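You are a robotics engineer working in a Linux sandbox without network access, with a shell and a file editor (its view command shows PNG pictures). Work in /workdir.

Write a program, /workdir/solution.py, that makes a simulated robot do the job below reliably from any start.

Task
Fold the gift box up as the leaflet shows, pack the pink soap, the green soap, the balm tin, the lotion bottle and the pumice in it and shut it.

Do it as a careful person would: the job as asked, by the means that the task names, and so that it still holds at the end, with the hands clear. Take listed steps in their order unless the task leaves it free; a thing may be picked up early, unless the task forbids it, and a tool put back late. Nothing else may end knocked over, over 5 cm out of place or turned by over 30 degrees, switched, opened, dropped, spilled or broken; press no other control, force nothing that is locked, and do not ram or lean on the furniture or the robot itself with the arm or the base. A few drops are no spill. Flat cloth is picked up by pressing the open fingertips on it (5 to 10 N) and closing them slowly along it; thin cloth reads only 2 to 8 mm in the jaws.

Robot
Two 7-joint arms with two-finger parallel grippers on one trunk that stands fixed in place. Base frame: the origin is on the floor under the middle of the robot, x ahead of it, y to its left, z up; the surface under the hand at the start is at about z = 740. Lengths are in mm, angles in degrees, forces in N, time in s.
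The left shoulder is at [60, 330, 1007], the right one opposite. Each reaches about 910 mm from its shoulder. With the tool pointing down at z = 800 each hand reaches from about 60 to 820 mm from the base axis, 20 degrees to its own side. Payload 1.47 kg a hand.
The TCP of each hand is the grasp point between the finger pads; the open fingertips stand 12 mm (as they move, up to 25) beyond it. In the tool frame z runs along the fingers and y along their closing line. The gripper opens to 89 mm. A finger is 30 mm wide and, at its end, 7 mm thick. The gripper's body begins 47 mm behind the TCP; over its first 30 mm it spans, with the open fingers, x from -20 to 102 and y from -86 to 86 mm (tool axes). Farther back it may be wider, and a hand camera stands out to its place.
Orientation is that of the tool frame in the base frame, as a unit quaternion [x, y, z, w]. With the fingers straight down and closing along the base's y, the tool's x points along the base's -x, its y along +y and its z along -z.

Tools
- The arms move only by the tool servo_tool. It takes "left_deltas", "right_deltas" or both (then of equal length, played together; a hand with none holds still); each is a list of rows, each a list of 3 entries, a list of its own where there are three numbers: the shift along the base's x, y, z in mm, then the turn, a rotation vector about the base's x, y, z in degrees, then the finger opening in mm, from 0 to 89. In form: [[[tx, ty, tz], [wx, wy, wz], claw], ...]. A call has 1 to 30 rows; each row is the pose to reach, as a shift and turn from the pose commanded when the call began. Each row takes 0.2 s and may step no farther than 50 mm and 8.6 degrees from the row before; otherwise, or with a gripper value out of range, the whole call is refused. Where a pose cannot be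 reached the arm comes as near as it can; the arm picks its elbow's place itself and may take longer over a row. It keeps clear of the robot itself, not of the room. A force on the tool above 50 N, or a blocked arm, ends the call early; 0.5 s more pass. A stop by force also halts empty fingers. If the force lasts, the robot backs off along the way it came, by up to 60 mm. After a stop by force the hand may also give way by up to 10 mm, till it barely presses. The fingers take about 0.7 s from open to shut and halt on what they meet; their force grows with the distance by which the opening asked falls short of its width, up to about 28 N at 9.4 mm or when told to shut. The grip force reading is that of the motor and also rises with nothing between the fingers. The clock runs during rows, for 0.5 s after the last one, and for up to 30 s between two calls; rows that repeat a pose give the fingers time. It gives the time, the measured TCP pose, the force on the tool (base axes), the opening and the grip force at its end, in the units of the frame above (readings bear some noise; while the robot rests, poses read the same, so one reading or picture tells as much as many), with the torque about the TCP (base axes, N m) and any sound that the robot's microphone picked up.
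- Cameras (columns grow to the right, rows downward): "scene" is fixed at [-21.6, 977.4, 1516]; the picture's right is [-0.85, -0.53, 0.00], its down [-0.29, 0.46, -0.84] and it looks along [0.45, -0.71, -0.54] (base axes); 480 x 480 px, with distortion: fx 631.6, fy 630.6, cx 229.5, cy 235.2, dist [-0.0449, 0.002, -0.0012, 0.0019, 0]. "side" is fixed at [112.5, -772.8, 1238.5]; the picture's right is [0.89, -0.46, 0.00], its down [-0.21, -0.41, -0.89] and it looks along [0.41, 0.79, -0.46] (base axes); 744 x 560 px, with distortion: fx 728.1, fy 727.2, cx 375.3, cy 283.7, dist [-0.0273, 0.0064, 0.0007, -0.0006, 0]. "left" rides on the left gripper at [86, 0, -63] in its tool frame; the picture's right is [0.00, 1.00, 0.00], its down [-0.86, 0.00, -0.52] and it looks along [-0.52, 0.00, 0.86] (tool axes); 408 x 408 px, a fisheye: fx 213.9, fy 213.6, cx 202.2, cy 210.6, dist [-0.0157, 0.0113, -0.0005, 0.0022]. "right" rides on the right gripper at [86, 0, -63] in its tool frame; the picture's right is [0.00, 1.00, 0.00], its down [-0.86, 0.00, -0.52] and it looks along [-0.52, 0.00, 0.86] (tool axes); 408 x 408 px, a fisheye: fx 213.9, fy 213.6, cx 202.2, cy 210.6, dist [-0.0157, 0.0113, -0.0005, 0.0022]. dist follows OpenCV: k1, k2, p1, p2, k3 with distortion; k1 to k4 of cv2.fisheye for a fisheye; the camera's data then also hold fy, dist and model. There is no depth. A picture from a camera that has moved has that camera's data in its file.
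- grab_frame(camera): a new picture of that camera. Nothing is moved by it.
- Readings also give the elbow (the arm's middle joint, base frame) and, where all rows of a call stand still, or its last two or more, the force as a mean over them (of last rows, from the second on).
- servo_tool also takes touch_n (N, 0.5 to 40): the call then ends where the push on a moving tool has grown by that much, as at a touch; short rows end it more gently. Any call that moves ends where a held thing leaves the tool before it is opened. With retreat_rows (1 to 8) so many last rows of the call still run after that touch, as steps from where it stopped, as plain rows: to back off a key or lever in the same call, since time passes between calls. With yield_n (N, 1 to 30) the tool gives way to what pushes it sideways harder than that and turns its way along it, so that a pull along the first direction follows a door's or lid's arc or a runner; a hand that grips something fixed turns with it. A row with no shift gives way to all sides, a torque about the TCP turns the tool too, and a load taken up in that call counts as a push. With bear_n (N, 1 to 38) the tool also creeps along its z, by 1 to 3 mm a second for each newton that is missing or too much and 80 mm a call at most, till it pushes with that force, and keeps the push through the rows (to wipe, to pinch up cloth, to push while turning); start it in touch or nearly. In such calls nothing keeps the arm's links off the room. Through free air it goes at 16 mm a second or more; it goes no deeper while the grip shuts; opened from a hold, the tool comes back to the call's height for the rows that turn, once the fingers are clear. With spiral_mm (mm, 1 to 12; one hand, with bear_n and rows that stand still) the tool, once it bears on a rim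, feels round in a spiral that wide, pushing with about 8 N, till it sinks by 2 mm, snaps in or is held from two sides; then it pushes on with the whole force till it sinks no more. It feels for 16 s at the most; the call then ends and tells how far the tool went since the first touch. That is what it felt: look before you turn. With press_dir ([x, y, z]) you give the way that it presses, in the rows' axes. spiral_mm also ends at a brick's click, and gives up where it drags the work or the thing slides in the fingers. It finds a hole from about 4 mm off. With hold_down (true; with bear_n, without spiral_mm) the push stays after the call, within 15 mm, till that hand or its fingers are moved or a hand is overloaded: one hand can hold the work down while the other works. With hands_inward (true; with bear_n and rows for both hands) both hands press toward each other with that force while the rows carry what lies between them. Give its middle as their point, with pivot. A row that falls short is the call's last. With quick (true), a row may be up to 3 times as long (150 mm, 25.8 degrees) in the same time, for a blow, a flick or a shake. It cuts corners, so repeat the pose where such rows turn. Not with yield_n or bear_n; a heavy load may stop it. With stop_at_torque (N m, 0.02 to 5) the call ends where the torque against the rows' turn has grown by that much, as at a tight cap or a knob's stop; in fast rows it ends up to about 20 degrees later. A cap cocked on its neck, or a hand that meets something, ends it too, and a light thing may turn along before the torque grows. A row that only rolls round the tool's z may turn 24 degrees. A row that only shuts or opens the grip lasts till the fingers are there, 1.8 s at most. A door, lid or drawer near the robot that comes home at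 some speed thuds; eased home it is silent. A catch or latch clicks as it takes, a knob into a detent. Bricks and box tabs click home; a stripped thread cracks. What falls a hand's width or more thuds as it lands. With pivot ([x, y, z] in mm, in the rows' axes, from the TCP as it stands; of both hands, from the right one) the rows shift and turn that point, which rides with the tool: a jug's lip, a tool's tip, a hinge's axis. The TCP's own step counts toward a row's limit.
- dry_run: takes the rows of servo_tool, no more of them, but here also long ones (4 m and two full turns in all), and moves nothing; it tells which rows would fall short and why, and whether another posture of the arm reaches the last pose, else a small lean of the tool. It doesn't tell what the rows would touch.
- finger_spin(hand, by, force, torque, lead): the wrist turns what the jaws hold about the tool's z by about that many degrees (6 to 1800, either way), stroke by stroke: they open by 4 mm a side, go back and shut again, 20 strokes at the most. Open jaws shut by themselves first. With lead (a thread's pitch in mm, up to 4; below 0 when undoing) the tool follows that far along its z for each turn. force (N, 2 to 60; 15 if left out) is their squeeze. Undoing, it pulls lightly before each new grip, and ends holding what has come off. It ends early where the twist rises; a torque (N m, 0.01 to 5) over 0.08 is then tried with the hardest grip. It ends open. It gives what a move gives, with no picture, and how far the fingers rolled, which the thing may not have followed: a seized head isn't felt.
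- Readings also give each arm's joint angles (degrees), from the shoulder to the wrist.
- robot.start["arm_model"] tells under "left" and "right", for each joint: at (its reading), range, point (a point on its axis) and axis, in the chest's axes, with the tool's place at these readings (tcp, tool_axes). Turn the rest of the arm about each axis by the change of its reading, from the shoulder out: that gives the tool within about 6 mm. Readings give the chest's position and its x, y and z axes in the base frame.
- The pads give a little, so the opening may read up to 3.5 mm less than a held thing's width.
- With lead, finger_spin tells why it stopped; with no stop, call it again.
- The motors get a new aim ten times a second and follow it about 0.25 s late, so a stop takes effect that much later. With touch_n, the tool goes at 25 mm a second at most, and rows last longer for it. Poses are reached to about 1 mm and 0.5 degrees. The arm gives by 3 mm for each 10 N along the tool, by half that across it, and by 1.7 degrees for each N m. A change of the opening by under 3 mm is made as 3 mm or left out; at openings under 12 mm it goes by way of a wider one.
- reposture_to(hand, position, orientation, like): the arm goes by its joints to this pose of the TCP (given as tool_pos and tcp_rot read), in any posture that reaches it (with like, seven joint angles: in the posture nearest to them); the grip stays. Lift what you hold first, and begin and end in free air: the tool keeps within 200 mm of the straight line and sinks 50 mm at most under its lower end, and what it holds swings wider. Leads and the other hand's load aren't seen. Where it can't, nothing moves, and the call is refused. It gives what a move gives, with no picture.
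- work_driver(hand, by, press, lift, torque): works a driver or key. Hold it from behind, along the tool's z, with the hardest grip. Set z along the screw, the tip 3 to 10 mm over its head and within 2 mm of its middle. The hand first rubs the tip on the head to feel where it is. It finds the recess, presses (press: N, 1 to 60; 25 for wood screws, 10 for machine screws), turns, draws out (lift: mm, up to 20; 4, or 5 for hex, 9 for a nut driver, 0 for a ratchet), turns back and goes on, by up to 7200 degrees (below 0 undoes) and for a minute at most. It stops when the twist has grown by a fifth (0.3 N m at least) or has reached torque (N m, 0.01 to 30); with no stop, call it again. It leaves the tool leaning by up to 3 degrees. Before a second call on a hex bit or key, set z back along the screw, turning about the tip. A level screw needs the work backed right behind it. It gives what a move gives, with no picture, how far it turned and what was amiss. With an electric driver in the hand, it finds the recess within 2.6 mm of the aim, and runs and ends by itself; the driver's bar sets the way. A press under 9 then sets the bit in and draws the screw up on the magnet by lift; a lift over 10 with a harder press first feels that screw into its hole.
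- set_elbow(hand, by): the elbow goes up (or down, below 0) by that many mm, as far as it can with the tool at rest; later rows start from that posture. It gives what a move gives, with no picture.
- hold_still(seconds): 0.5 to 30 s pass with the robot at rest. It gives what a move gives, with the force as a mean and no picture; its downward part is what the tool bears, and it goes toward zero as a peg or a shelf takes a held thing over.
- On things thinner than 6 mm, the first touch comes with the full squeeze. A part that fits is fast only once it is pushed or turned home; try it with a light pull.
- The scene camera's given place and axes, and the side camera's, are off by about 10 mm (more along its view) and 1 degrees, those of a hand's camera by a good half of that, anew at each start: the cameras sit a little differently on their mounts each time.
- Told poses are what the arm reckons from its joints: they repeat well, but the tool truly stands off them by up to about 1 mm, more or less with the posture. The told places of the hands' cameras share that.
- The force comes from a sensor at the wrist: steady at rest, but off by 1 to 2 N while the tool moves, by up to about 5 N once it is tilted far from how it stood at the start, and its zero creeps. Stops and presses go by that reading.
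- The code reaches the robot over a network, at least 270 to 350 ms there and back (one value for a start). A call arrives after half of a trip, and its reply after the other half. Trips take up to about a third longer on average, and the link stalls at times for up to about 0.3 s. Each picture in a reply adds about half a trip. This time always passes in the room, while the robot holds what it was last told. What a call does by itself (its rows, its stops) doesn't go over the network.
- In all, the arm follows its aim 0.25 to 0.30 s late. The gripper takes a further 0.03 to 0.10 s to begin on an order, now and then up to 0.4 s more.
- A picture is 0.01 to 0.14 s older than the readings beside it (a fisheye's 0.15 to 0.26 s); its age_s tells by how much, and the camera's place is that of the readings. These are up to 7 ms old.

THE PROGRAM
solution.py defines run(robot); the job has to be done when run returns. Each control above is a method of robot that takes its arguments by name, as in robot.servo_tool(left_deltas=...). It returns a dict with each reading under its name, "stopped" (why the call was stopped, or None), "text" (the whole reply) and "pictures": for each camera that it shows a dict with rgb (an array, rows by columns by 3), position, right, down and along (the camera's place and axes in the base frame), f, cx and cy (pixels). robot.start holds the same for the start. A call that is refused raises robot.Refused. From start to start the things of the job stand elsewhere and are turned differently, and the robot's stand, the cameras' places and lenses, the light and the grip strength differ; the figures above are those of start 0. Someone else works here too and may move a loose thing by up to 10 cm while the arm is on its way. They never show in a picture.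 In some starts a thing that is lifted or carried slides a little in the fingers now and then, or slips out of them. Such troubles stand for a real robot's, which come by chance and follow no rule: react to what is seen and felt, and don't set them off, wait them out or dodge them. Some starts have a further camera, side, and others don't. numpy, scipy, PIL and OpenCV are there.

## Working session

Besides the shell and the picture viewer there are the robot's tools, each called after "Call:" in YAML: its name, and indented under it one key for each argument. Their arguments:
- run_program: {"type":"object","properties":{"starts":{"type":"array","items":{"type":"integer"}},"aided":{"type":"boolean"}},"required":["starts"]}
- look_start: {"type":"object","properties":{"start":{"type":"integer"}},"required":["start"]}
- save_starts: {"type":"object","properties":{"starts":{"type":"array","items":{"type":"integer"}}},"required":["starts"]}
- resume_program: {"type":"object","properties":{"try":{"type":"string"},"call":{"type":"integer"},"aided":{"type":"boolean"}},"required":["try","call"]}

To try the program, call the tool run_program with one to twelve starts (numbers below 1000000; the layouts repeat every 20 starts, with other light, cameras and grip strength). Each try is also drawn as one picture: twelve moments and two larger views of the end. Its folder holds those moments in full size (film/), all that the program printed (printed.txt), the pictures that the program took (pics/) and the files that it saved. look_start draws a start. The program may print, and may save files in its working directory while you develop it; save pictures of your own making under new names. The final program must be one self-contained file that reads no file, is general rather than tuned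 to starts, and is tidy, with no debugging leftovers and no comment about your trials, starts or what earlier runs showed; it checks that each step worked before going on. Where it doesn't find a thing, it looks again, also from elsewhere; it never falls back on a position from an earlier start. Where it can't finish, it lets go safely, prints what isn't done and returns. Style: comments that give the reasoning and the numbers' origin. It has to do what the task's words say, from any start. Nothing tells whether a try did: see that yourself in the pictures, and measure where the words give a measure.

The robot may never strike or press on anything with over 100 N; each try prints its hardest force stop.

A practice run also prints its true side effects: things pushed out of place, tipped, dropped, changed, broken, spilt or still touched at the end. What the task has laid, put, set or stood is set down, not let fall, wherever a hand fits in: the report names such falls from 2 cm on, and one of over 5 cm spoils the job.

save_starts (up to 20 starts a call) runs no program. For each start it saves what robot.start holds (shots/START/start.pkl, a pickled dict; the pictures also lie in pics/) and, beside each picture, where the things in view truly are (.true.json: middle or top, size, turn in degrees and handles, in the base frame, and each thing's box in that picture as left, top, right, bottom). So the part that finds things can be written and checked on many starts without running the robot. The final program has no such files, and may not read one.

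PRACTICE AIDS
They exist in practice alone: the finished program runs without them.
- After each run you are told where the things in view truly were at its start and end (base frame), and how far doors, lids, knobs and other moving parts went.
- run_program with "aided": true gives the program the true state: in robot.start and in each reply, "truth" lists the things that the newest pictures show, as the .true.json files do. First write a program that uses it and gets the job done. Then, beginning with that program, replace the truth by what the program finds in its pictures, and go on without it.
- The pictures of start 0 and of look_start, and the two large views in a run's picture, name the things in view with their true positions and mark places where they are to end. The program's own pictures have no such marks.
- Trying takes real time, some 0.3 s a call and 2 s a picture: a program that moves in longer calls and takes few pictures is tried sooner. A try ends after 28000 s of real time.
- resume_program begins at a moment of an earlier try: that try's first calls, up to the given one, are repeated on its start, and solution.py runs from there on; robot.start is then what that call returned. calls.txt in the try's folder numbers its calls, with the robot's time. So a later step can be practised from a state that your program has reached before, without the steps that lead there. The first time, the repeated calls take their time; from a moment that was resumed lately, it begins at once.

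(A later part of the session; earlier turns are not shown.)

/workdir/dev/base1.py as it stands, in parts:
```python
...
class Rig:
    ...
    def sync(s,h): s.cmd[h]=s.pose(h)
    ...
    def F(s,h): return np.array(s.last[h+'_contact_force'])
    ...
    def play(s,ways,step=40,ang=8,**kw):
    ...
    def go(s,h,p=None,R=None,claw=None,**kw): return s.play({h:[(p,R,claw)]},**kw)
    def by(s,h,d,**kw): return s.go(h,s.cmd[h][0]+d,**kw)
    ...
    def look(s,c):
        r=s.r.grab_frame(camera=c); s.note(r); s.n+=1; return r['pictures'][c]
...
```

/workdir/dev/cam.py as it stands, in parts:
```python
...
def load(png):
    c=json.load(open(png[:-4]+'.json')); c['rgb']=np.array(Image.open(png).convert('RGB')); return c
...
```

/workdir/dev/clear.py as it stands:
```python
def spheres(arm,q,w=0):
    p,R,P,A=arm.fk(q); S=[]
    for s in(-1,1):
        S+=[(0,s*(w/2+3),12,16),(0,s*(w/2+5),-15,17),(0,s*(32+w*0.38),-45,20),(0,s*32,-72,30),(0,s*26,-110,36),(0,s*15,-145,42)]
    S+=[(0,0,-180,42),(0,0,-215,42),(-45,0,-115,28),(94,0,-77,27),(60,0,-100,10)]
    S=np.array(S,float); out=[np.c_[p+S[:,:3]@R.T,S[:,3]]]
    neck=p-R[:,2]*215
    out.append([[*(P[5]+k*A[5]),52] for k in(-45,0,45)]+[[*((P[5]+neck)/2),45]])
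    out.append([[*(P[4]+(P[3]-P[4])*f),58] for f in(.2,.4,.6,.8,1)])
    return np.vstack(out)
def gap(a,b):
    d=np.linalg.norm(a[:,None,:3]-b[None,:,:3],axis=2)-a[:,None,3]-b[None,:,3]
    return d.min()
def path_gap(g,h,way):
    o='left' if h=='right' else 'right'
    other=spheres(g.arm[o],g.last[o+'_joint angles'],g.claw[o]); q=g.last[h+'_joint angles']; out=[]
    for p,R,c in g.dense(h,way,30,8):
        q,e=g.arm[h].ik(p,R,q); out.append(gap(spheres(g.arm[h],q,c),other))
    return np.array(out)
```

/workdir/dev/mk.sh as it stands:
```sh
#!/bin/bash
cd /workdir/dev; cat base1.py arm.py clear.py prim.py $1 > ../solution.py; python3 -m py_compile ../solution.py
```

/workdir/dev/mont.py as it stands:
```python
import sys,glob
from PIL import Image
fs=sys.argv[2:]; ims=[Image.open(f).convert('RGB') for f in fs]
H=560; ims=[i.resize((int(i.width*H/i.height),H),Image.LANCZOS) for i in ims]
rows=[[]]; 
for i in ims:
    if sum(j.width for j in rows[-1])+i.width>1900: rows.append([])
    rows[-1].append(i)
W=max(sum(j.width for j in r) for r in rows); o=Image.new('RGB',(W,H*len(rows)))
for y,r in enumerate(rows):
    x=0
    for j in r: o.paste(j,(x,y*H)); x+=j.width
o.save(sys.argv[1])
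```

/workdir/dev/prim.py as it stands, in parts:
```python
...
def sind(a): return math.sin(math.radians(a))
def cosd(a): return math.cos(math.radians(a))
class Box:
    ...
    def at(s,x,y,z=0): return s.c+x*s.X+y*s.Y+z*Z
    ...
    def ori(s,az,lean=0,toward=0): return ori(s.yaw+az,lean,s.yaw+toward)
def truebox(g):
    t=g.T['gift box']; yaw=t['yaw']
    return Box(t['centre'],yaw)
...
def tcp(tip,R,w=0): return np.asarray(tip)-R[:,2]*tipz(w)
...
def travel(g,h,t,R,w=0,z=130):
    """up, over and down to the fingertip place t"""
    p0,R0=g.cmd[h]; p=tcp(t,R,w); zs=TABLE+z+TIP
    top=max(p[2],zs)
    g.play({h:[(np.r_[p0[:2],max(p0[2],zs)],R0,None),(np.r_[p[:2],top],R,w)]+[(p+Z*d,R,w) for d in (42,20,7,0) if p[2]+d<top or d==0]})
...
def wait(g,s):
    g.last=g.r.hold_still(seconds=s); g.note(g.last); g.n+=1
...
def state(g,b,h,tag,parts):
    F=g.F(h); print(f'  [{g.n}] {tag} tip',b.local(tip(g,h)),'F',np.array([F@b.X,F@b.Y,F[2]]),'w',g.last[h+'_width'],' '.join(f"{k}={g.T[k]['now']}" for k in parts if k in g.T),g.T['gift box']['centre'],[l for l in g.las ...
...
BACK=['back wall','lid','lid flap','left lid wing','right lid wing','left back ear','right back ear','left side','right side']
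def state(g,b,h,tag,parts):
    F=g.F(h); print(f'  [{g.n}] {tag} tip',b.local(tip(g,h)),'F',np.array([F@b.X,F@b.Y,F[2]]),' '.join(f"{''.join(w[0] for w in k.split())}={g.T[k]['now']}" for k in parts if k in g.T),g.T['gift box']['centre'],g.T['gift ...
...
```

```bash
cd /workdir; ls runs/036_start0 runs/037_start0 runs/039_start0 runs/039_start0/pics; cat runs/037_start0/printed.txt | tail -30; cat runs/039_start0/printed.txt | tail -40; ls pics
```

```text
runs/036_start0:
calls.txt
film
film.png
pics
printed.txt
solution.py

runs/037_start0:
calls.txt
film
film.png
pics
printed.txt
solution.py

runs/039_start0:
calls.txt
film
film.png
pics
printed.txt
solution.py

runs/039_start0/pics:
294_right.json
294_right.png
295_right.json
295_right.png
299_left.json
299_left.png
300_right.json
300_right.png
303_side.json
303_side.png
304_scene.json
304_scene.png
310_side.json
310_side.png
311_scene.json
311_scene.png
312_right.json
312_right.png
316_side.json
316_side.png
317_scene.json
317_scene.png
318_right.json
318_right.png
322_scene.json
322_scene.png
323_right.json
323_right.png
  [5] lid 55 tip [ -9.9  -5.2 117.6] F [1.  1.1 0.5] bw=90.6 l=53.9 lf=99.8 llw=86.3 rlw=89.8 rbe=98.1 rs=88.5 [359.0, 170.0, 741.0] 0
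  [6] lid 65 tip [ -9.8 -15.7 100. ] F [-0.3  1.1  0.9] bw=90.6 l=64.3 lf=99.8 llw=86.7 rlw=89.8 rbe=98.1 ls=88.6 rs=88.5 [359.0, 170.0, 741.0] 0
  [7] lid 70 tip [-10.  -19.9  90.8] F [1.1 0.7 0.8] bw=90.6 l=69.3 lf=99.8 llw=86.9 rlw=89.8 rbe=98.1 ls=88.6 rs=88.5 [359.0, 170.0, 741.0] 0
  [10] lid 74 tip [-10.  -22.1  83.1] F [0.9 0.7 0.5] bw=90.6 l=73.3 lf=99.8 llw=87.0 rlw=89.8 rbe=98.1 ls=88.6 rs=88.5 [359.0, 170.0, 741.0] 0
  [11] lid 78 tip [ -9.4 -23.8  75.3] F [0.5 0.  0.7] bw=90.6 l=77.3 lf=99.8 llw=87.2 rlw=89.8 rbe=98.1 ls=88.6 rs=88.5 [359.0, 170.0, 741.0] 0
  [14] lid 82 tip [ -9.6 -25.2  67.2] F [0.3 0.3 0.6] bw=90.6 l=81.4 lf=99.8 llw=87.3 rlw=89.8 rbe=98.1 ls=88.6 rs=88.5 [360.0, 170.0, 741.0] 0
  [15] lid 86 tip [ -9.9 -26.6  59. ] F [0.4 0.1 1. ] bw=90.6 l=85.7 lf=99.7 llw=87.5 rlw=89.8 rbe=98.1 ls=88.7 rs=88.5 [360.0, 170.0, 741.0] 0
  [16] lid 90 tip [ -9.8 -27.   51.5] F [ 0.2 -0.3  1.8] bw=90.6 l=89.4 lf=99.7 llw=87.7 rlw=89.8 rbe=98.1 ls=89.1 rs=88.5 [360.0, 170.0, 741.0] 0
  [17] press tip [ -9.7 -25.   46.7] F [-2.1 -1.6 11.5] bw=88.8 l=94.2 lf=97.7 llw=87.8 rlw=89.8 rbe=98.1 ls=89.6 rs=88.5 [360.0, 170.0, 741.0] 0
  [21] up tip [ -9.8 -26.7  48.1] F [0.3 0.3 0.5] bw=89.1 l=93.3 lf=98.2 llw=87.8 rlw=89.8 rbe=98.1 ls=89.6 rs=88.5 [360.0, 170.0, 741.0] 0
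  [22] up tip [ -9.9 -27.3 108.4] F [ 0.3  0.3 -0.1] bw=84.4 l=70.3 lf=98.2 llw=87.8 rlw=89.8 rbe=98.1 ls=89.6 rs=88.5 [360.0, 170.0, 741.0] 0
  [23] later tip [ -9.9 -26.9 108.4] F [0.6 0.2 0. ] bw=84.3 l=70.2 lf=98.2 llw=87.8 rlw=89.8 rbe=98.1 ls=89.6 rs=88.5 [360.0, 170.0, 741.0] 0
  [26] later tip [ -9.9 -26.9 108.4] F [0.6 0.2 0. ] bw=84.3 l=70.2 lf=98.2 llw=87.8 rlw=89.8 rbe=98.1 ls=89.6 rs=88.5 [360.0, 170.0, 741.0] 0
  [7] in tip [-110.8  187.6   82.3] F [-4.2  0.6  1. ] bw=38.5 l=0.2 lf=99.6 llw=83.9 rlw=89.2 lbe=90.5 rbe=89.8 ls=89.8 rs=89.3 [363.0, 172.0, 741.0] 0
  [7] in tip [111.2 188.9  80.4] F [ 5.6  1.1 -0.2] bw=38.5 l=0.2 lf=99.6 llw=83.9 rlw=89.2 lbe=90.5 rbe=89.8 ls=89.8 rs=89.3 [363.0, 172.0, 741.0] 0
  [8] squeeze tip [-108.2  187.8   81.5] F [-5.7 -0.2  0.8] bw=38.2 l=0.2 lf=99.6 llw=92.3 rlw=92.5 lbe=90.5 rbe=89.8 ls=89.8 rs=89.3 [363.0, 173.0, 742.0] 0
  [8] squeeze tip [109.1 189.2  80.1] F [ 7.7  1.4 -0.3] bw=38.2 l=0.2 lf=99.6 llw=92.3 rlw=92.5 lbe=90.5 rbe=89.8 ls=89.8 rs=89.3 [363.0, 173.0, 742.0] 0
  [11] 65 tip [-108.7  136.1  120.6] F [-7.2  0.4 -0.8] bw=44.5 l=-2.6 lf=99.6 llw=92.4 rlw=92.7 lbe=90.5 rbe=89.8 ls=89.8 rs=89.3 [337.0, 173.0, 749.0] 7
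  [11] 65 tip [108.7 137.2 119.4] F [ 8.5  1.1 -1. ] bw=44.5 l=-2.6 lf=99.6 llw=92.4 rlw=92.7 lbe=90.5 rbe=89.8 ls=89.8 rs=89.3 [337.0, 173.0, 749.0] 7
  [12] 90 tip [-108.    73.3  134.7] F [-8.2 -0.1  0.3] bw=31.7 l=-3.1 lf=99.6 llw=92.5 rlw=93.2 lbe=90.5 rbe=89.8 ls=89.8 rs=89.3 [282.0, 173.0, 743.0] 22
  [12] 90 tip [109.   74.7 133.5] F [ 9.4  0.8 -1.1] bw=31.7 l=-3.1 lf=99.6 llw=92.5 rlw=93.2 lbe=90.5 rbe=89.8 ls=89.8 rs=89.3 [282.0, 173.0, 743.0] 22
  [13] 105 tip [-108.1   46.6  131.4] F [-9.  -0.2 -0.2] bw=24.1 l=-3.1 lf=99.6 llw=92.6 rlw=93.2 lbe=90.5 rbe=89.8 ls=89.8 rs=89.3 [260.0, 172.0, 731.0] 29
  [13] 105 tip [108.9  49.4 130.4] F [10.2  1.1  0.3] bw=24.1 l=-3.1 lf=99.6 llw=92.6 rlw=93.2 lbe=90.5 rbe=89.8 ls=89.8 rs=89.3 [260.0, 172.0, 731.0] 29
  [14] 120 tip [-108.2   25.6  124.6] F [-10.2   3.8   3.8] bw=23.2 l=-2.5 lf=99.6 llw=92.5 rlw=92.6 lbe=90.5 rbe=89.8 ls=89.8 rs=89.3 [248.0, 172.0, 723.0] 32
  [14] 120 tip [108.9  27.1 123.4] F [11.   2.9  4. ] bw=23.2 l=-2.5 lf=99.6 llw=92.5 rlw=92.6 lbe=90.5 rbe=89.8 ls=89.8 rs=89.3 [248.0, 172.0, 723.0] 32
  [15] 135 tip [-108.2    6.   110.2] F [-11.7   4.8   6.3] bw=28.0 l=2.1 lf=99.6 llw=92.9 rlw=92.5 lbe=90.5 rbe=89.8 ls=89.7 rs=89.2 [248.0, 171.0, 725.0] 29
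  [15] 135 tip [109.2   7.7 109.3] F [12.6  4.6  7.3] bw=28.0 l=2.1 lf=99.6 llw=92.9 rlw=92.5 lbe=90.5 rbe=89.8 ls=89.7 rs=89.2 [248.0, 171.0, 725.0] 29
  [19] 145 tip [-107.9   -6.    95.7] F [-10.    3.3   4.4] bw=-0.3 l=42.1 lf=99.6 llw=93.7 rlw=91.8 lbe=90.5 rbe=89.8 ls=89.7 rs=89.2 [247.0, 172.0, 725.0] 28
  [19] 145 tip [108.4  -2.9  95.2] F [10.6  5.7  4.8] bw=-0.3 l=42.1 lf=99.6 llw=93.7 rlw=91.8 lbe=90.5 rbe=89.8 ls=89.7 rs=89.2 [247.0, 172.0, 725.0] 28
  [20] 155 tip [-107.   -16.5   78.2] F [-7.2  0.6  1.8] bw=-27.9 l=76.2 lf=99.6 llw=94.5 rlw=91.7 lbe=90.5 rbe=89.8 ls=89.7 rs=89.2 [248.0, 172.0, 725.0] 29
  [20] 155 tip [108.3 -12.9  78.4] F [9.3 4.6 2.2] bw=-27.9 l=76.2 lf=99.6 llw=94.5 rlw=91.7 lbe=90.5 rbe=89.8 ls=89.7 rs=89.2 [248.0, 172.0, 725.0] 29
  [21] 165 tip [-106.3  -23.2   61.9] F [-6.6  0.6  1.5] bw=-49.2 l=99.0 lf=99.6 llw=94.6 rlw=91.7 lbe=90.5 rbe=89.8 ls=89.7 rs=89.2 [248.0, 172.0, 725.0] 29
  [21] 165 tip [108.  -19.6  61.9] F [10.7  3.9  2.6] bw=-49.2 l=99.0 lf=99.6 llw=94.6 rlw=91.7 lbe=90.5 rbe=89.8 ls=89.7 rs=89.2 [248.0, 172.0, 725.0] 29
  [25] loose tip [-111.2  -22.8   61.9] F [0.3 0.3 2.3] bw=-48.6 l=98.2 lf=99.6 llw=89.0 rlw=85.8 lbe=90.5 rbe=89.8 ls=89.7 rs=89.2 [248.0, 172.0, 725.0] 29
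  [25] loose tip [111.5 -23.5  61. ] F [2.5 1.3 0.5] bw=-48.6 l=98.2 lf=99.6 llw=89.0 rlw=85.8 lbe=90.5 rbe=89.8 ls=89.7 rs=89.2 [248.0, 172.0, 725.0] 29
  [26] off tip [-129.7  -21.6   62.8] F [1.2 1.6 3. ] bw=-46.3 l=95.5 lf=99.6 llw=81.5 rlw=54.2 lbe=90.5 rbe=89.8 ls=89.7 rs=89.2 [254.0, 177.0, 728.0] 29
  [26] off tip [129.8 -23.3  60.6] F [ 0.8  0.9 -0.2] bw=-46.3 l=95.5 lf=99.6 llw=81.5 rlw=54.2 lbe=90.5 rbe=89.8 ls=89.7 rs=89.2 [254.0, 177.0, 728.0] 29
  [27] later tip [-129.6  -21.7   62.8] F [0.2 1.5 3.2] bw=-46.3 l=95.5 lf=99.6 llw=81.5 rlw=54.2 lbe=90.5 rbe=89.8 ls=89.7 rs=89.2 [253.0, 177.0, 728.0] 29
```

```bash
cd /workdir; cat shots/0/pics/000_scene.true.json | python3 -c "
import json,sys
d=json.load(sys.stdin)
for t in (d if isinstance(d,list) else d.get('things',d)): print(t)
"; tail -30 runs/036_start0/printed.txt
```

```text
{'name': 'gift box', 'centre': [453.0, 130.0, 741.0], 'size': [193.0, 148.0, 3.0], 'yaw': -54.0, 'tilt': 0, 'foot_top_z': [740.0, 743.0], 'box': [223, 260, 309, 327]}
{'name': 'pink soap', 'centre': [478.0, -309.0, 759.0], 'size': [56.0, 38.0, 20.0], 'yaw': -30.0, 'tilt': 0, 'foot_top_z': [749.0, 769.0], 'box': [332, 177, 357, 195]}
{'name': 'gift box inside', 'top': [454.0, 131.0, 743.0], 'size': [166.0, 111.0], 'yaw': -54.0}
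{'name': 'green soap', 'centre': [622.0, -300.0, 759.0], 'size': [56.0, 38.0, 20.0], 'yaw': -30.0, 'tilt': 0, 'foot_top_z': [749.0, 769.0], 'box': [279, 164, 302, 182]}
{'name': 'balm tin', 'centre': [579.0, -373.0, 758.0], 'size': [44.0, 44.0, 19.0], 'yaw': -30.0, 'tilt': 0, 'foot_top_z': [749.0, 768.0], 'box': [309, 159, 326, 172]}
{'name': 'lotion bottle', 'centre': [522.0, -242.0, 759.0], 'size': [74.0, 32.0, 21.0], 'yaw': -30.0, 'tilt': 0, 'foot_top_z': [749.0, 770.0], 'box': [304, 183, 329, 204]}
{'name': 'pumice', 'centre': [566.0, -176.0, 759.0], 'size': [61.0, 38.0, 20.0], 'yaw': -30.0, 'tilt': 0, 'foot_top_z': [749.0, 769.0], 'box': [275, 191, 297, 209]}
{'name': 'gift box right side', 'centre': [525.0, 33.0, 741.0], 'moves': 'turns', 'axis': [-0.8, -0.59, 0.0], 'pivot': [510.0, 52.0, 741.0], 'now': 0.0, 'shut_open': [90.0, 0.0], 'box': [223, 247, 292, 263]}
{'name': 'gift box front wall', 'centre': [374.0, 72.0, 741.0], 'moves': 'turns', 'axis': [-0.59, 0.8, 0.0], 'pivot': [393.0, 86.0, 741.0], 'now': -0.0, 'shut_open': [90.0, 0.0], 'box': [293, 258, 336, 323]}
{'name': 'gift box right front ear', 'centre': [444.0, -26.0, 741.0], 'handles': [[423.0, -36.0, 741.0]], 'moves': 'turns', 'axis': [-0.59, 0.8, 0.0], 'pivot': [468.0, -9.0, 741.0], 'now': -0.0, 'shut_open': [90.0, 0.0], 'box': [289, 246, 320, 260]}
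{'name': 'gift box wall top', 'centre': [352.0, 55.0, 741.0], 'moves': 'turns', 'axis': [-0.59, 0.8, 0.0], 'pivot': [355.0, 58.0, 741.0], 'now': -0.0, 'shut_open': [90.0, 0.0], 'box': [316, 259, 338, 320]}
{'name': 'gift box inner wall', 'centre': [330.0, 39.0, 741.0], 'handles': [[318.0, 30.0, 741.0]], 'moves': 'turns', 'axis': [-0.59, 0.8, 0.0], 'pivot': [349.0, 53.0, 741.0], 'now': -0.0, 'shut_open': [90.0, 0.0], 'box': [320, 259, 363, 319]}
{'name': 'gift box back wall', 'centre': [532.0, 188.0, 741.0], 'moves': 'turns', 'axis': [0.59, -0.8, 0.0], 'pivot': [512.0, 174.0, 741.0], 'now': -0.0, 'shut_open': [90.0, 0.0], 'box': [199, 263, 230, 328]}
{'name': 'gift box right back ear', 'centre': [603.0, 91.0, 741.0], 'handles': [[617.0, 107.0, 741.0]], 'moves': 'turns', 'axis': [0.59, -0.8, 0.0], 'pivot': [582.0, 75.0, 741.0], 'now': 0.0, 'shut_open': [90.0, 0.0], 'box': [197, 250, 224, 264]}
{'name': 'gift box left side', 'centre': [381.0, 227.0, 741.0], 'moves': 'turns', 'axis': [0.8, 0.59, 0.0], 'pivot': [396.0, 208.0, 741.0], 'now': 0.0, 'shut_open': [90.0, 0.0], 'box': [230, 322, 313, 345]}
{'name': 'gift box left front ear', 'centre': [301.0, 168.0, 741.0], 'handles': [[288.0, 146.0, 741.0]], 'moves': 'turns', 'axis': [-0.59, 0.8, 0.0], 'pivot': [324.0, 186.0, 741.0], 'now': -0.0, 'shut_open': [90.0, 0.0], 'box': [309, 321, 344, 339]}
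  [4] touch tip [ 98.9 -22.5  52.6] F [1.1 1.  0.5] bw=29.3 rlw=89.8 lbe=90.9 rbe=98.1 ls=88.6 rs=89.2 [361.0, 170.0, 741.0] 0
  [5] hold tip [ 97.6 -22.2  51.6] F [ 0.7  2.1 10.8] bw=29.3 rlw=89.8 lbe=90.9 rbe=98.1 ls=88.6 rs=90.6 [361.0, 170.0, 741.0] 0
  [9] 40 tip [ -9.8 232.1  98.8] F [ 0.3  0.8 -0.1] bw=29.3 l=0.7 lf=99.8 llw=86.3 rlw=89.8 lbe=90.9 rbe=98.1 ls=88.6 rs=90.5 [361.0, 170.0, 741.0] 0
  [10] 60 tip [ -9.5 182.3 140.3] F [ 0.4  0.9 -0.5] bw=29.3 l=4.2 lf=99.8 llw=86.3 rlw=89.8 lbe=90.9 rbe=98.1 ls=88.6 rs=90.5 [361.0, 170.0, 741.0] 0
  [11] 70 tip [ -9.6 152.6 155. ] F [ 0.2  0.8 -0.2] bw=29.3 l=5.8 lf=99.8 llw=86.3 rlw=89.8 lbe=90.9 rbe=98.1 ls=88.6 rs=90.5 [361.0, 170.0, 741.0] 0
  [12] 80 tip [ -9.8 120.5 162.8] F [ 0.5  0.8 -0.5] bw=29.3 l=7.7 lf=99.8 llw=86.3 rlw=89.8 lbe=90.9 rbe=98.1 ls=88.6 rs=90.5 [361.0, 170.0, 741.0] 0
  [15] 90 tip [ -9.8  88.1 166.1] F [ 0.4  1.  -0.6] bw=29.3 l=7.6 lf=99.8 llw=86.3 rlw=89.8 lbe=90.9 rbe=98.1 ls=88.6 rs=90.5 [361.0, 170.0, 741.0] 0
  [18] lid 15 tip [-10.   59.6 162.6] F [ 0.5  1.6 -0.6] bw=29.3 l=14.7 lf=99.8 llw=86.3 rlw=89.8 lbe=90.9 rbe=98.1 ls=88.6 rs=90.5 [361.0, 170.0, 741.0] 0
  [19] lid 30 tip [ -9.9  31.8 151.2] F [-0.   1.6  0.2] bw=29.3 l=29.5 lf=99.8 llw=86.3 rlw=89.8 lbe=90.9 rbe=98.1 ls=88.6 rs=90.5 [361.0, 170.0, 741.0] 0
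  [20] lid 42 tip [ -9.8  11.7 137.5] F [ 0.3  1.6 -0.1] bw=29.3 l=41.7 lf=99.8 llw=86.3 rlw=89.8 lbe=90.9 rbe=98.1 ls=88.6 rs=90.5 [361.0, 170.0, 741.0] 0
```

```bash
cd /workdir; ls runs/037_start0/pics; tail -32 runs/037_start0/calls.txt; cd runs/037_start0/pics; python3 /workdir/dev/mont.py /workdir/m.png $(ls *.png | tail -6)
```

```text
358_right.json
358_right.png
361_right.json
361_right.png
365_side.json
365_side.png
366_right.json
366_right.png
369_side.json
369_side.png
370_right.json
370_right.png
375_side.json
375_side.png
376_scene.json
376_scene.png
377_right.json
377_right.png
381_side.json
381_side.png
382_scene.json
382_scene.png
383_right.json
383_right.png
288 675.3 s servo_tool
289 675.6 s grab_frame
290 676.1 s grab_frame
291 677.6 s servo_tool
292 679.1 s servo_tool
293 680.5 s servo_tool
294 680.8 s grab_frame
295 682.1 s servo_tool
296 685.4 s servo_tool
297 685.7 s grab_frame
298 687.4 s servo_tool
299 688.8 s servo_tool
300 690.3 s servo_tool
301 690.6 s grab_frame
302 691.0 s grab_frame
303 692.6 s servo_tool
304 694.0 s servo_tool
305 694.3 s grab_frame
306 694.8 s grab_frame
307 696.4 s servo_tool
308 697.8 s servo_tool
309 699.2 s servo_tool
310 701.7 s servo_tool
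311 702.0 s grab_frame
312 702.5 s grab_frame
313 702.9 s grab_frame
314 704.1 s servo_tool
315 706.5 s servo_tool
316 712.3 s hold_still
317 712.6 s grab_frame
318 713.1 s grab_frame
319 713.5 s grab_frame
```

View /workdir/m.png

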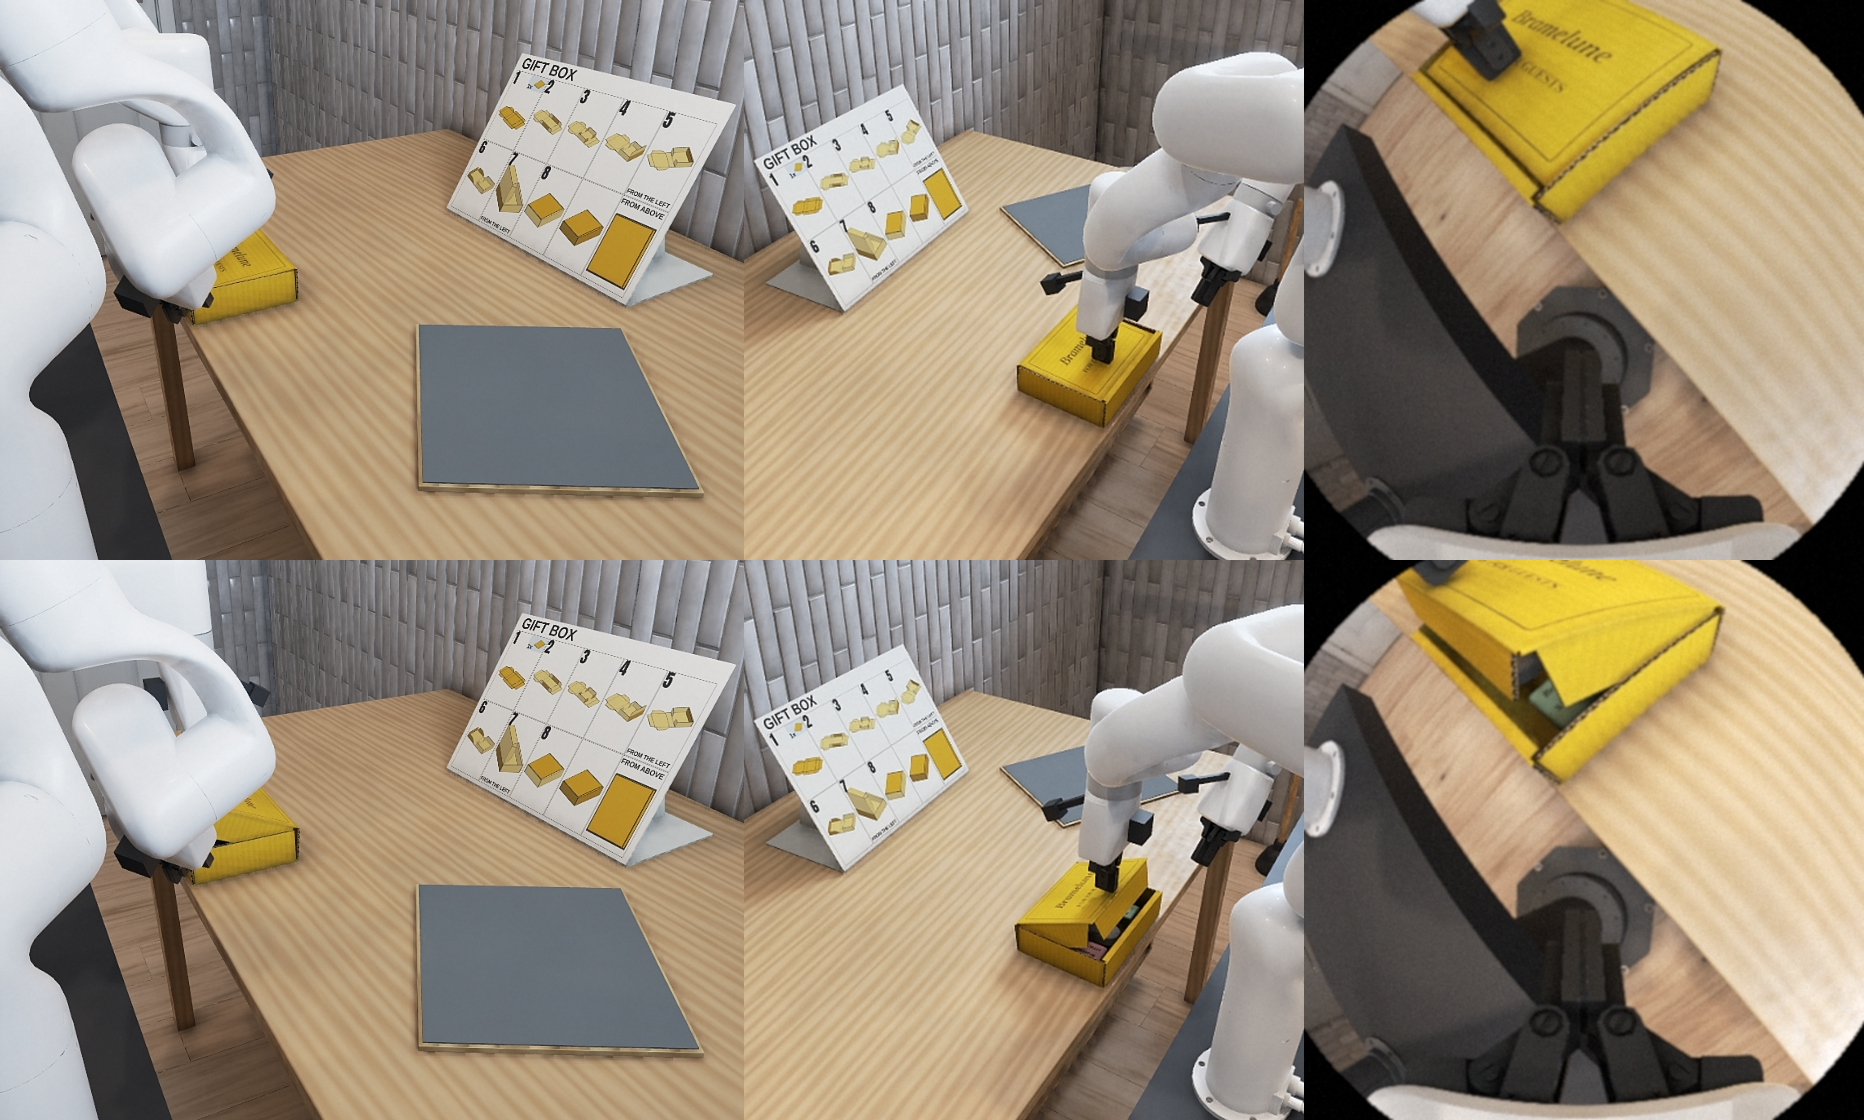

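```bash
cd /workdir; cat dev/e11.py; cat runs/036_start0/printed.txt | head -12; python3 - <<'E'
import sys; sys.path.insert(0,'dev')
from cam import *
import glob
for f in sorted(glob.glob('runs/039_start0/pics/*.png'))[:8]: print(f)
E
cd runs/039_start0/pics; python3 /workdir/dev/mont.py /workdir/m.png 295_right.png 299_left.png 300_right.png 303_side.png 304_scene.png
```

```text
def run(robot):
    g=Rig(robot); g.look('right'); b=truebox(g); h='left'
    R=b.ori(45,40,-45)
    travel(g,'right',b.at(96.5+3,-20-3,68),R,z=110)
    g.by('right',-Z*22,touch_n=3,step=3); state(g,b,'right','touch',BACK)
    g.play({'right':[(None,None,None)]*8},bear_n=12,hold_down=True,press_dir=[0,0,-1],yield_n=1); state(g,b,'right','hold',BACK)
    R=b.ori(90)
    P=lambda a:tcp(b.at(-10,73.6+188*cosd(a)+15,188*sind(a)-22),R)
    travel(g,h,b.at(-10,73.6+188*cosd(20)+20,188*sind(20)-22),R,z=170); g.look('left'); g.look('right')
    a0=20
    for a1 in (40,60,70,80,90):
        g.play({h:[(P(a),R,0) for a in np.linspace(a0,a1,5)[1:]]},step=12); a0=a1; state(g,b,h,f'{a1}',BACK)
        if a1>=80: g.look('side'); g.look('right')
    Q=lambda a:tcp(b.at(-10,73.6-116*sind(a)+15+1.3*cosd(a),50+116*cosd(a)+1.3*sind(a)),R)
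    a0=0
    for a1 in (15,30,42):
        g.play({h:[(Q(a),R,0) for a in np.linspace(a0,a1,4)[1:]]},step=12); a0=a1; state(g,b,h,f'lid {a1}',BACK)
    g.look('side'); g.look('scene'); g.look('right')
  [4] touch tip [ 98.9 -22.5  52.6] F [1.1 1.  0.5] bw=29.3 rlw=89.8 lbe=90.9 rbe=98.1 ls=88.6 rs=89.2 [361.0, 170.0, 741.0] 0
  [5] hold tip [ 97.6 -22.2  51.6] F [ 0.7  2.1 10.8] bw=29.3 rlw=89.8 lbe=90.9 rbe=98.1 ls=88.6 rs=90.6 [361.0, 170.0, 741.0] 0
  [9] 40 tip [ -9.8 232.1  98.8] F [ 0.3  0.8 -0.1] bw=29.3 l=0.7 lf=99.8 llw=86.3 rlw=89.8 lbe=90.9 rbe=98.1 ls=88.6 rs=90.5 [361.0, 170.0, 741.0] 0
  [10] 60 tip [ -9.5 182.3 140.3] F [ 0.4  0.9 -0.5] bw=29.3 l=4.2 lf=99.8 llw=86.3 rlw=89.8 lbe=90.9 rbe=98.1 ls=88.6 rs=90.5 [361.0, 170.0, 741.0] 0
  [11] 70 tip [ -9.6 152.6 155. ] F [ 0.2  0.8 -0.2] bw=29.3 l=5.8 lf=99.8 llw=86.3 rlw=89.8 lbe=90.9 rbe=98.1 ls=88.6 rs=90.5 [361.0, 170.0, 741.0] 0
  [12] 80 tip [ -9.8 120.5 162.8] F [ 0.5  0.8 -0.5] bw=29.3 l=7.7 lf=99.8 llw=86.3 rlw=89.8 lbe=90.9 rbe=98.1 ls=88.6 rs=90.5 [361.0, 170.0, 741.0] 0
  [15] 90 tip [ -9.8  88.1 166.1] F [ 0.4  1.  -0.6] bw=29.3 l=7.6 lf=99.8 llw=86.3 rlw=89.8 lbe=90.9 rbe=98.1 ls=88.6 rs=90.5 [361.0, 170.0, 741.0] 0
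  [18] lid 15 tip [-10.   59.6 162.6] F [ 0.5  1.6 -0.6] bw=29.3 l=14.7 lf=99.8 llw=86.3 rlw=89.8 lbe=90.9 rbe=98.1 ls=88.6 rs=90.5 [361.0, 170.0, 741.0] 0
  [19] lid 30 tip [ -9.9  31.8 151.2] F [-0.   1.6  0.2] bw=29.3 l=29.5 lf=99.8 llw=86.3 rlw=89.8 lbe=90.9 rbe=98.1 ls=88.6 rs=90.5 [361.0, 170.0, 741.0] 0
  [20] lid 42 tip [ -9.8  11.7 137.5] F [ 0.3  1.6 -0.1] bw=29.3 l=41.7 lf=99.8 llw=86.3 rlw=89.8 lbe=90.9 rbe=98.1 ls=88.6 rs=90.5 [361.0, 170.0, 741.0] 0
runs/039_start0/pics/294_right.png
runs/039_start0/pics/295_right.png
runs/039_start0/pics/299_left.png
runs/039_start0/pics/300_right.png
runs/039_start0/pics/303_side.png
runs/039_start0/pics/304_scene.png
runs/039_start0/pics/310_side.png
runs/039_start0/pics/311_scene.png
```

View /workdir/m.png

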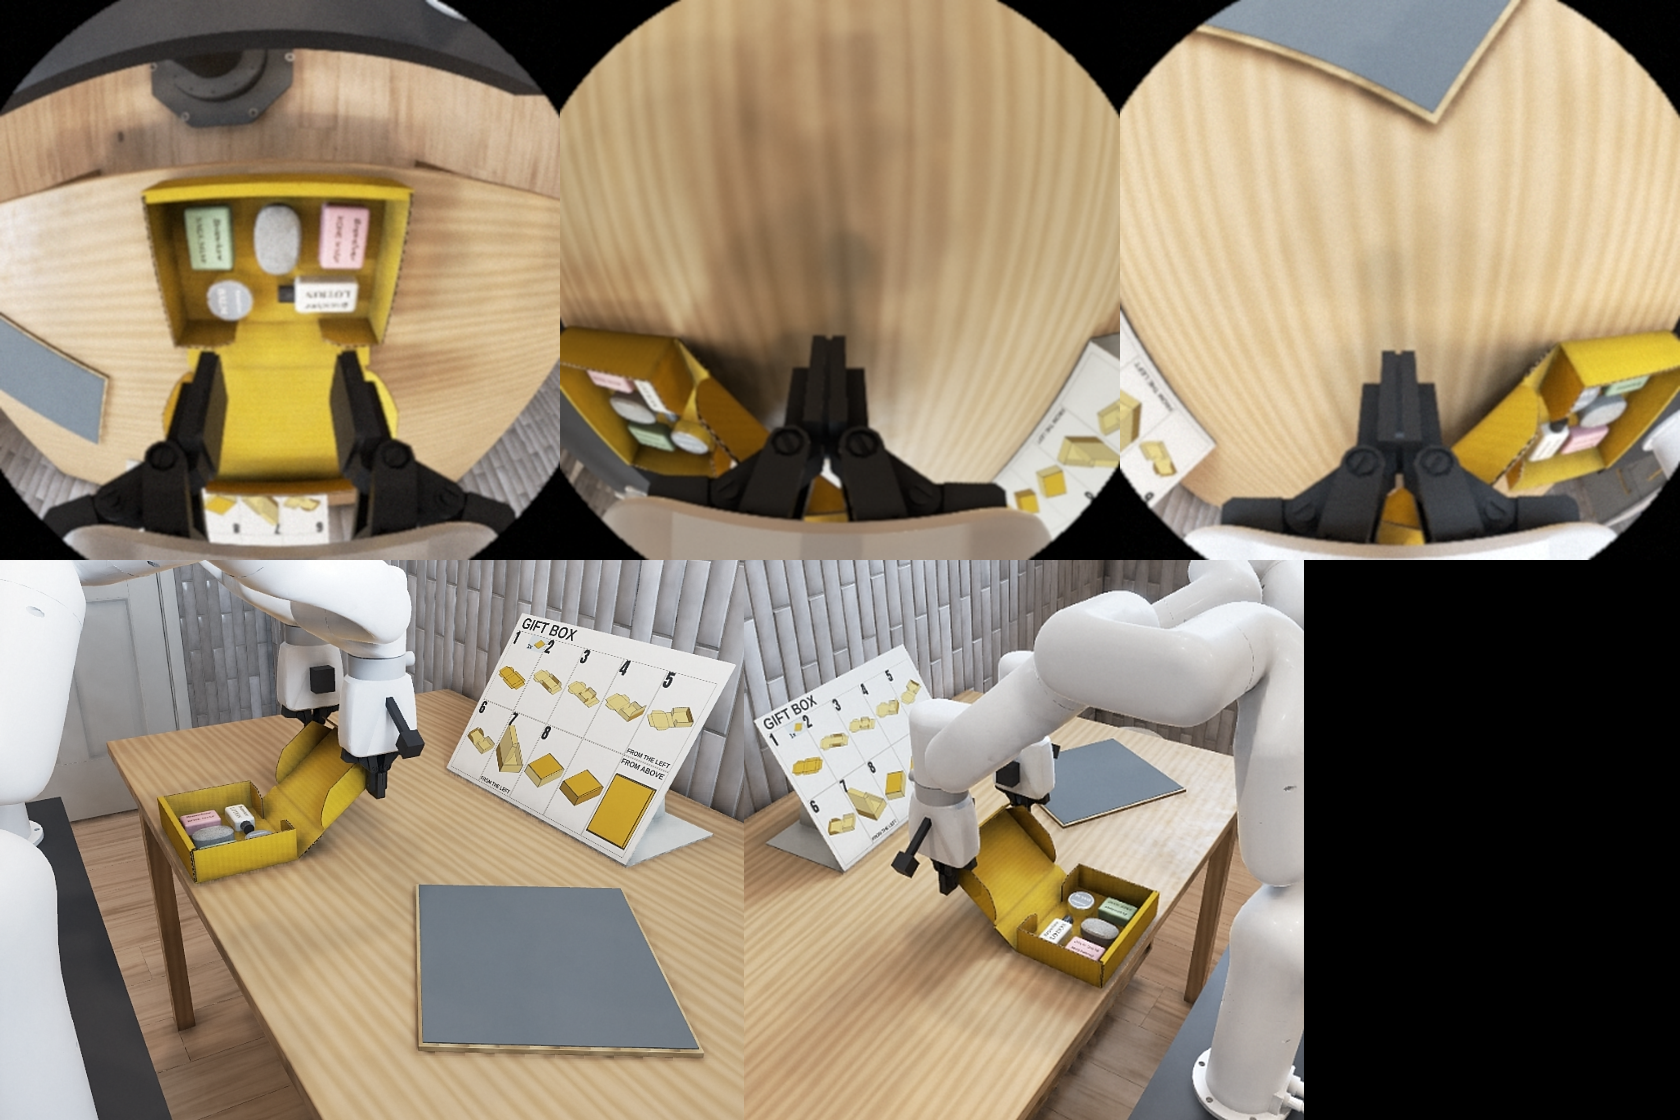

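```bash
cd /workdir; cat > dev/e15.py <<'E'
WING=120
def run(robot):
    g=Rig(robot); g.look('right'); b=truebox(g); S=100
    SX={'left':-1,'right':1}; R={'left':b.ori(180),'right':b.ori(0)}
    def piv(a): return np.array([73.6+(48+S)*cosd(a),2+(48+S)*sind(a)])
    def P(h,a,x,dn=0):
        y,z=piv(a)+dn*np.array([-sind(a),cosd(a)]); return tcp(b.at(SX[h]*(x+15),y,z-15),R[h])
    def both(L,tag,step=9):
        g.play({h:[(P(h,*q),R[h],0) for q in L] for h in SX},step=step)
        for h in SX: state(g,b,h,tag,BACK)
    a0=39.5
    if WING:
        for h in ('right','left'):
            travel(g,h,P(h,a0,134,-14)-Z*23.6,R[h],z=170)
        g.look('left'); g.look('right')
        both([(a0,93.3+39*cosd(t),39*(sind(t)-1)) for t in (40,50,60,70,80,90)],'in')
        both([(a0,91+30*cosd(t),30*(t-90)/60) for t in np.linspace(90,WING,5)],'over'); g.look('scene')
        both([(a0,120,5)],'off')
        for h in SX: g.by(h,Z*120)
    h='left'
    g.go('left',b.at(-120,250,260),b.ori(90))
    R=b.ori(45,40,-45)
    g.go('right',b.at(140,-20,200),R)
    travel(g,'right',b.at(96.5+3,-20-3,68),R,z=110)
    g.by('right',-Z*22,touch_n=3,step=3); state(g,b,'right','touch',BACK)
    g.play({'right':[(None,None,None)]*8},bear_n=12,hold_down=True,press_dir=[0,0,-1],yield_n=1); state(g,b,'right','hold',BACK)
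    R=b.ori(90)
    P=lambda a:tcp(b.at(-10,73.6+188*cosd(a)+15,188*sind(a)-22),R)
    travel(g,h,b.at(-10,73.6+188*cosd(30)+20,188*sind(30)-22),R,z=200)
    a0=30
    for a1 in (60,80,90):
        g.play({h:[(P(a),R,0) for a in np.linspace(a0,a1,5)[1:]]},step=12); a0=a1; state(g,b,h,f'{a1}',BACK)
    g.look('right')
    Q=lambda a:tcp(b.at(-10,73.6-116*sind(a)+15+1.3*cosd(a),50+116*cosd(a)+1.3*sind(a)),R)
    a0=0
    for a1 in (15,30,42):
        g.play({h:[(Q(a),R,0) for a in np.linspace(a0,a1,4)[1:]]},step=12); a0=a1; state(g,b,h,f'lid {a1}',BACK)
    g.look('scene'); g.look('right')
    g.sync('right'); g.by('right',Z*10+b.X*20); g.sync('right')
    g.go('right',b.at(200,-90,90),b.ori(135,35,-20)); g.look('right')
    for a1 in (50,55,60,65,70,78,86,91):
        g.play({h:[(Q(a),R,0) for a in np.linspace(a0,a1,4)[1:]]},step=12); a0=a1
        if a1 in (55,65,78): g.look('scene'); g.look('right')
        state(g,b,h,f'lid {a1}',BACK)
        if np.linalg.norm(g.F(h))>12: break
    g.by(h,Z*150); wait(g,5)
    g.look('scene'); g.look('right'); state(g,b,h,'later',BACK)
E
dev/mk.sh e15.py
```

```text
(no output)
```

Call:
resume_program:
  try: "038_start0"
  call: 251
  aided: true

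```text
start 0: the program ran to its end; ended at 698 s after 48 calls; force stops 0; side effects: none; picture: runs/040_start0/film.png
truly, at the start (base frame, mm): gift box middle [453.0, 130.0, 741.0], turned -54.0 degrees; pink soap middle [478.0, -309.0, 759.0], turned -30.0 degrees; gift box inside top [454.0, 131.0, 743.0], turned -54.0 degrees; green soap middle [622.0, -300.0, 759.0], turned -30.0 degrees; balm tin middle [579.0, -373.0, 758.0], turned -30.0 degrees; lotion bottle middle [522.0, -242.0, 759.0], turned -30.0 degrees; pumice middle [566.0, -176.0, 759.0], turned -30.0 degrees; gift box right side middle [525.0, 33.0, 741.0], turned to 0.0 degrees (shut 90.0, open 0.0); gift box front wall middle [374.0, 72.0, 741.0], turned to -0.0 degrees (shut 90.0, open 0.0); gift box right front ear middle [444.0, -26.0, 741.0], turned to -0.0 degrees (shut 90.0, open 0.0); gift box wall top middle [352.0, 55.0, 741.0], turned to -0.0 degrees (shut 90.0, open 0.0); gift box inner wall middle [330.0, 39.0, 741.0], turned to -0.0 degrees (shut 90.0, open 0.0); gift box back wall middle [532.0, 188.0, 741.0], turned to -0.0 degrees (shut 90.0, open 0.0); gift box right back ear middle [603.0, 91.0, 741.0], turned to 0.0 degrees (shut 90.0, open 0.0); gift box left side middle [381.0, 227.0, 741.0], turned to 0.0 degrees (shut 90.0, open 0.0); gift box left front ear middle [301.0, 168.0, 741.0], turned to -0.0 degrees (shut 90.0, open 0.0)
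truly, at the end (base frame, mm): gift box middle [352.0, 169.0, 741.0], turned -86.0 degrees; pink soap middle [326.0, 223.0, 753.0], turned 3.0 degrees; gift box inside top [354.0, 169.0, 743.0], turned -86.0 degrees; green soap middle [333.0, 110.0, 753.0], turned 4.0 degrees; balm tin middle [391.0, 126.0, 752.0], turned 3.0 degrees; lotion bottle middle [385.0, 208.0, 753.0], turned -86.0 degrees; pumice middle [332.0, 167.0, 753.0], turned 4.0 degrees; gift box lid flap middle [426.0, 173.0, 910.0], turned to 99.6 degrees (shut 90.0, open 0.0); gift box right front ear middle [285.0, 97.0, 766.0], turned to 89.6 degrees (shut 90.0, open 0.0); gift box right side middle [358.0, 72.0, 766.0], turned to 89.0 degrees (shut 90.0, open 0.0); gift box lid middle [451.0, 175.0, 847.0], turned to 45.9 degrees (shut 90.0, open 0.0); gift box wall top middle [281.0, 164.0, 790.0], turned to 78.8 degrees (shut 90.0, open 0.0); gift box left lid wing middle [443.0, 285.0, 850.0], turned to 2.1 degrees (shut 90.0, open 0.0); gift box inner wall middle [285.0, 164.0, 767.0], turned to 100.1 degrees (shut 90.0, open 0.0); gift box front wall middle [278.0, 164.0, 766.0], turned to 89.5 degrees (shut 90.0, open 0.0); gift box right lid wing middle [457.0, 65.0, 850.0], turned to 2.3 degrees (shut 90.0, open 0.0)
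truly, parts that move: gift box right side turns from 90 (shut) to 0 (open) degrees: 0 at the start, 0 to 90.7 on the way, 89 at the end; gift box front wall turns from 90 (shut) to 0 (open) degrees: -0 at the start, -0 to 89.5 on the way, 89.5 at the end; gift box right front ear turns from 90 (shut) to 0 (open) degrees: -0 at the start, -0 to 89.9 on the way, 89.6 at the end; gift box wall top turns from 90 (shut) to 0 (open) degrees: -0 at the start, -0 to 78.9 on the way, 78.8 at the end; gift box inner wall turns from 90 (shut) to 0 (open) degrees: -0 at the start, -0 to 100.1 on the way, 100.1 at the end; gift box back wall turns from 90 (shut) to 0 (open) degrees: -0 at the start, -0 to 91.1 on the way, 90.8 at the end; gift box right back ear turns from 90 (shut) to 0 (open) degrees: 0 at the start, 0 to 90.1 on the way, 90.1 at the end; gift box left side turns from 90 (shut) to 0 (open) degrees: 0 at the start, 0 to 89.8 on the way, 88.8 at the end
9.8 ls=89.8 rs=89.3 [363.0, 174.0, 741.0] 0
  [17] hold tip [ 97.4 -22.9  51.2] F [ 1.9  0.8 11.1] bw=39.0 l=-0.3 lf=99.6 llw=51.0 rlw=53.9 lbe=90.5 rbe=89.8 ls=89.8 rs=90.7 [363.0, 174.0, 741.0] 0
  [19] 60 tip [ -9.5 181.9 140.9] F [0.2 0.7 0.1] bw=39.0 l=2.7 lf=99.6 llw=50.9 rlw=53.9 lbe=90.5 rbe=89.8 ls=89.8 rs=90.7 [363.0, 174.0, 741.0] 0
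  [20] 80 tip [ -9.8 120.8 162.4] F [ 0.4  0.7 -0.2] bw=39.0 l=5.8 lf=99.6 llw=50.9 rlw=53.9 lbe=90.5 rbe=89.8 ls=89.8 rs=90.7 [363.0, 174.0, 741.0] 0
  [21] 90 tip [ -9.7  87.9 166.1] F [ 0.5  1.1 -0.5] bw=39.0 l=6.7 lf=99.6 llw=50.9 rlw=53.9 lbe=90.5 rbe=89.8 ls=89.8 rs=90.7 [363.0, 174.0, 741.0] 0
  [23] lid 15 tip [-10.2  60.1 162.2] F [ 0.3  1.7 -0.3] bw=39.0 l=14.3 lf=99.6 llw=50.9 rlw=53.9 lbe=90.5 rbe=90.0 ls=89.8 rs=90.7 [363.0, 174.0, 741.0] 0
  [24] lid 30 tip [ -9.7  31.5 150.8] F [0.3 1.7 0. ] bw=39.0 l=29.6 lf=99.6 llw=50.9 rlw=53.9 lbe=90.5 rbe=90.1 ls=89.8 rs=90.7 [362.0, 174.0, 741.0] 0
  [25] lid 42 tip [-10.   13.  138.4] F [-0.2  3.6  1.2] bw=39.0 l=40.5 lf=99.6 llw=50.9 rlw=36.9 lbe=90.5 rbe=90.1 ls=89.8 rs=90.7 [362.0, 175.0, 741.0] 0
  [31] lid 50 tip [-10.1   0.6 125.8] F [0.2 0.5 1.1] bw=90.5 l=46.5 lf=99.6 llw=50.9 rlw=42.8 lbe=90.5 rbe=90.1 ls=89.8 rs=89.7 [354.0, 168.0, 741.0] 0
  [34] lid 55 tip [-10.   -5.7 118.5] F [0.9 1.4 1.2] bw=90.5 l=50.9 lf=99.6 llw=43.7 rlw=42.8 lbe=90.5 rbe=90.1 ls=89.8 rs=89.7 [353.0, 169.0, 741.0] 0
  [35] lid 60 tip [ -9.8 -10.2 111.1] F [-0.4  1.1  3.7] bw=90.8 l=54.9 lf=99.6 llw=36.2 rlw=36.3 lbe=90.5 rbe=90.1 ls=89.3 rs=89.7 [352.0, 169.0, 741.0] 0
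  [38] lid 65 tip [ -9.7 -15.4 102.4] F [0.9 0.1 4.1] bw=91.0 l=60.5 lf=99.6 llw=25.9 rlw=26.0 lbe=90.5 rbe=90.1 ls=88.6 rs=89.7 [352.0, 169.0, 741.0] 0
  [39] lid 70 tip [ -9.7 -19.4  92.7] F [1.8 0.6 3.1] bw=91.0 l=65.8 lf=99.6 llw=18.1 rlw=18.1 lbe=90.5 rbe=90.1 ls=88.5 rs=89.7 [352.0, 169.0, 741.0] 0
  [42] lid 78 tip [ -9.5 -24.7  76.1] F [0.1 0.8 2.3] bw=90.9 l=75.4 lf=99.6 llw=6.5 rlw=18.1 lbe=101.6 rbe=90.1 ls=88.5 rs=89.7 [352.0, 169.0, 741.0] 0
  [43] lid 86 tip [ -9.6 -27.4  61. ] F [0.8 0.9 2.8] bw=90.9 l=83.8 lf=99.6 llw=-6.8 rlw=18.1 lbe=101.6 rbe=90.1 ls=88.5 rs=89.7 [352.0, 169.0, 741.0] 0
  [44] lid 91 tip [ -9.7 -27.4  52.5] F [-0.9 -2.4  8.7] bw=90.8 l=88.4 lf=99.6 llw=-16.0 rlw=18.1 lbe=101.6 rbe=90.1 ls=88.8 rs=89.7 [352.0, 169.0, 741.0] 0
  [48] later tip [-10.2 -27.8 198.8] F [ 0.6  0.2 -0.4] bw=90.8 l=45.9 lf=99.6 llw=2.1 rlw=2.3 lbe=101.6 rbe=90.1 ls=88.8 rs=89.0 [352.0, 169.0, 741.0] 0
```

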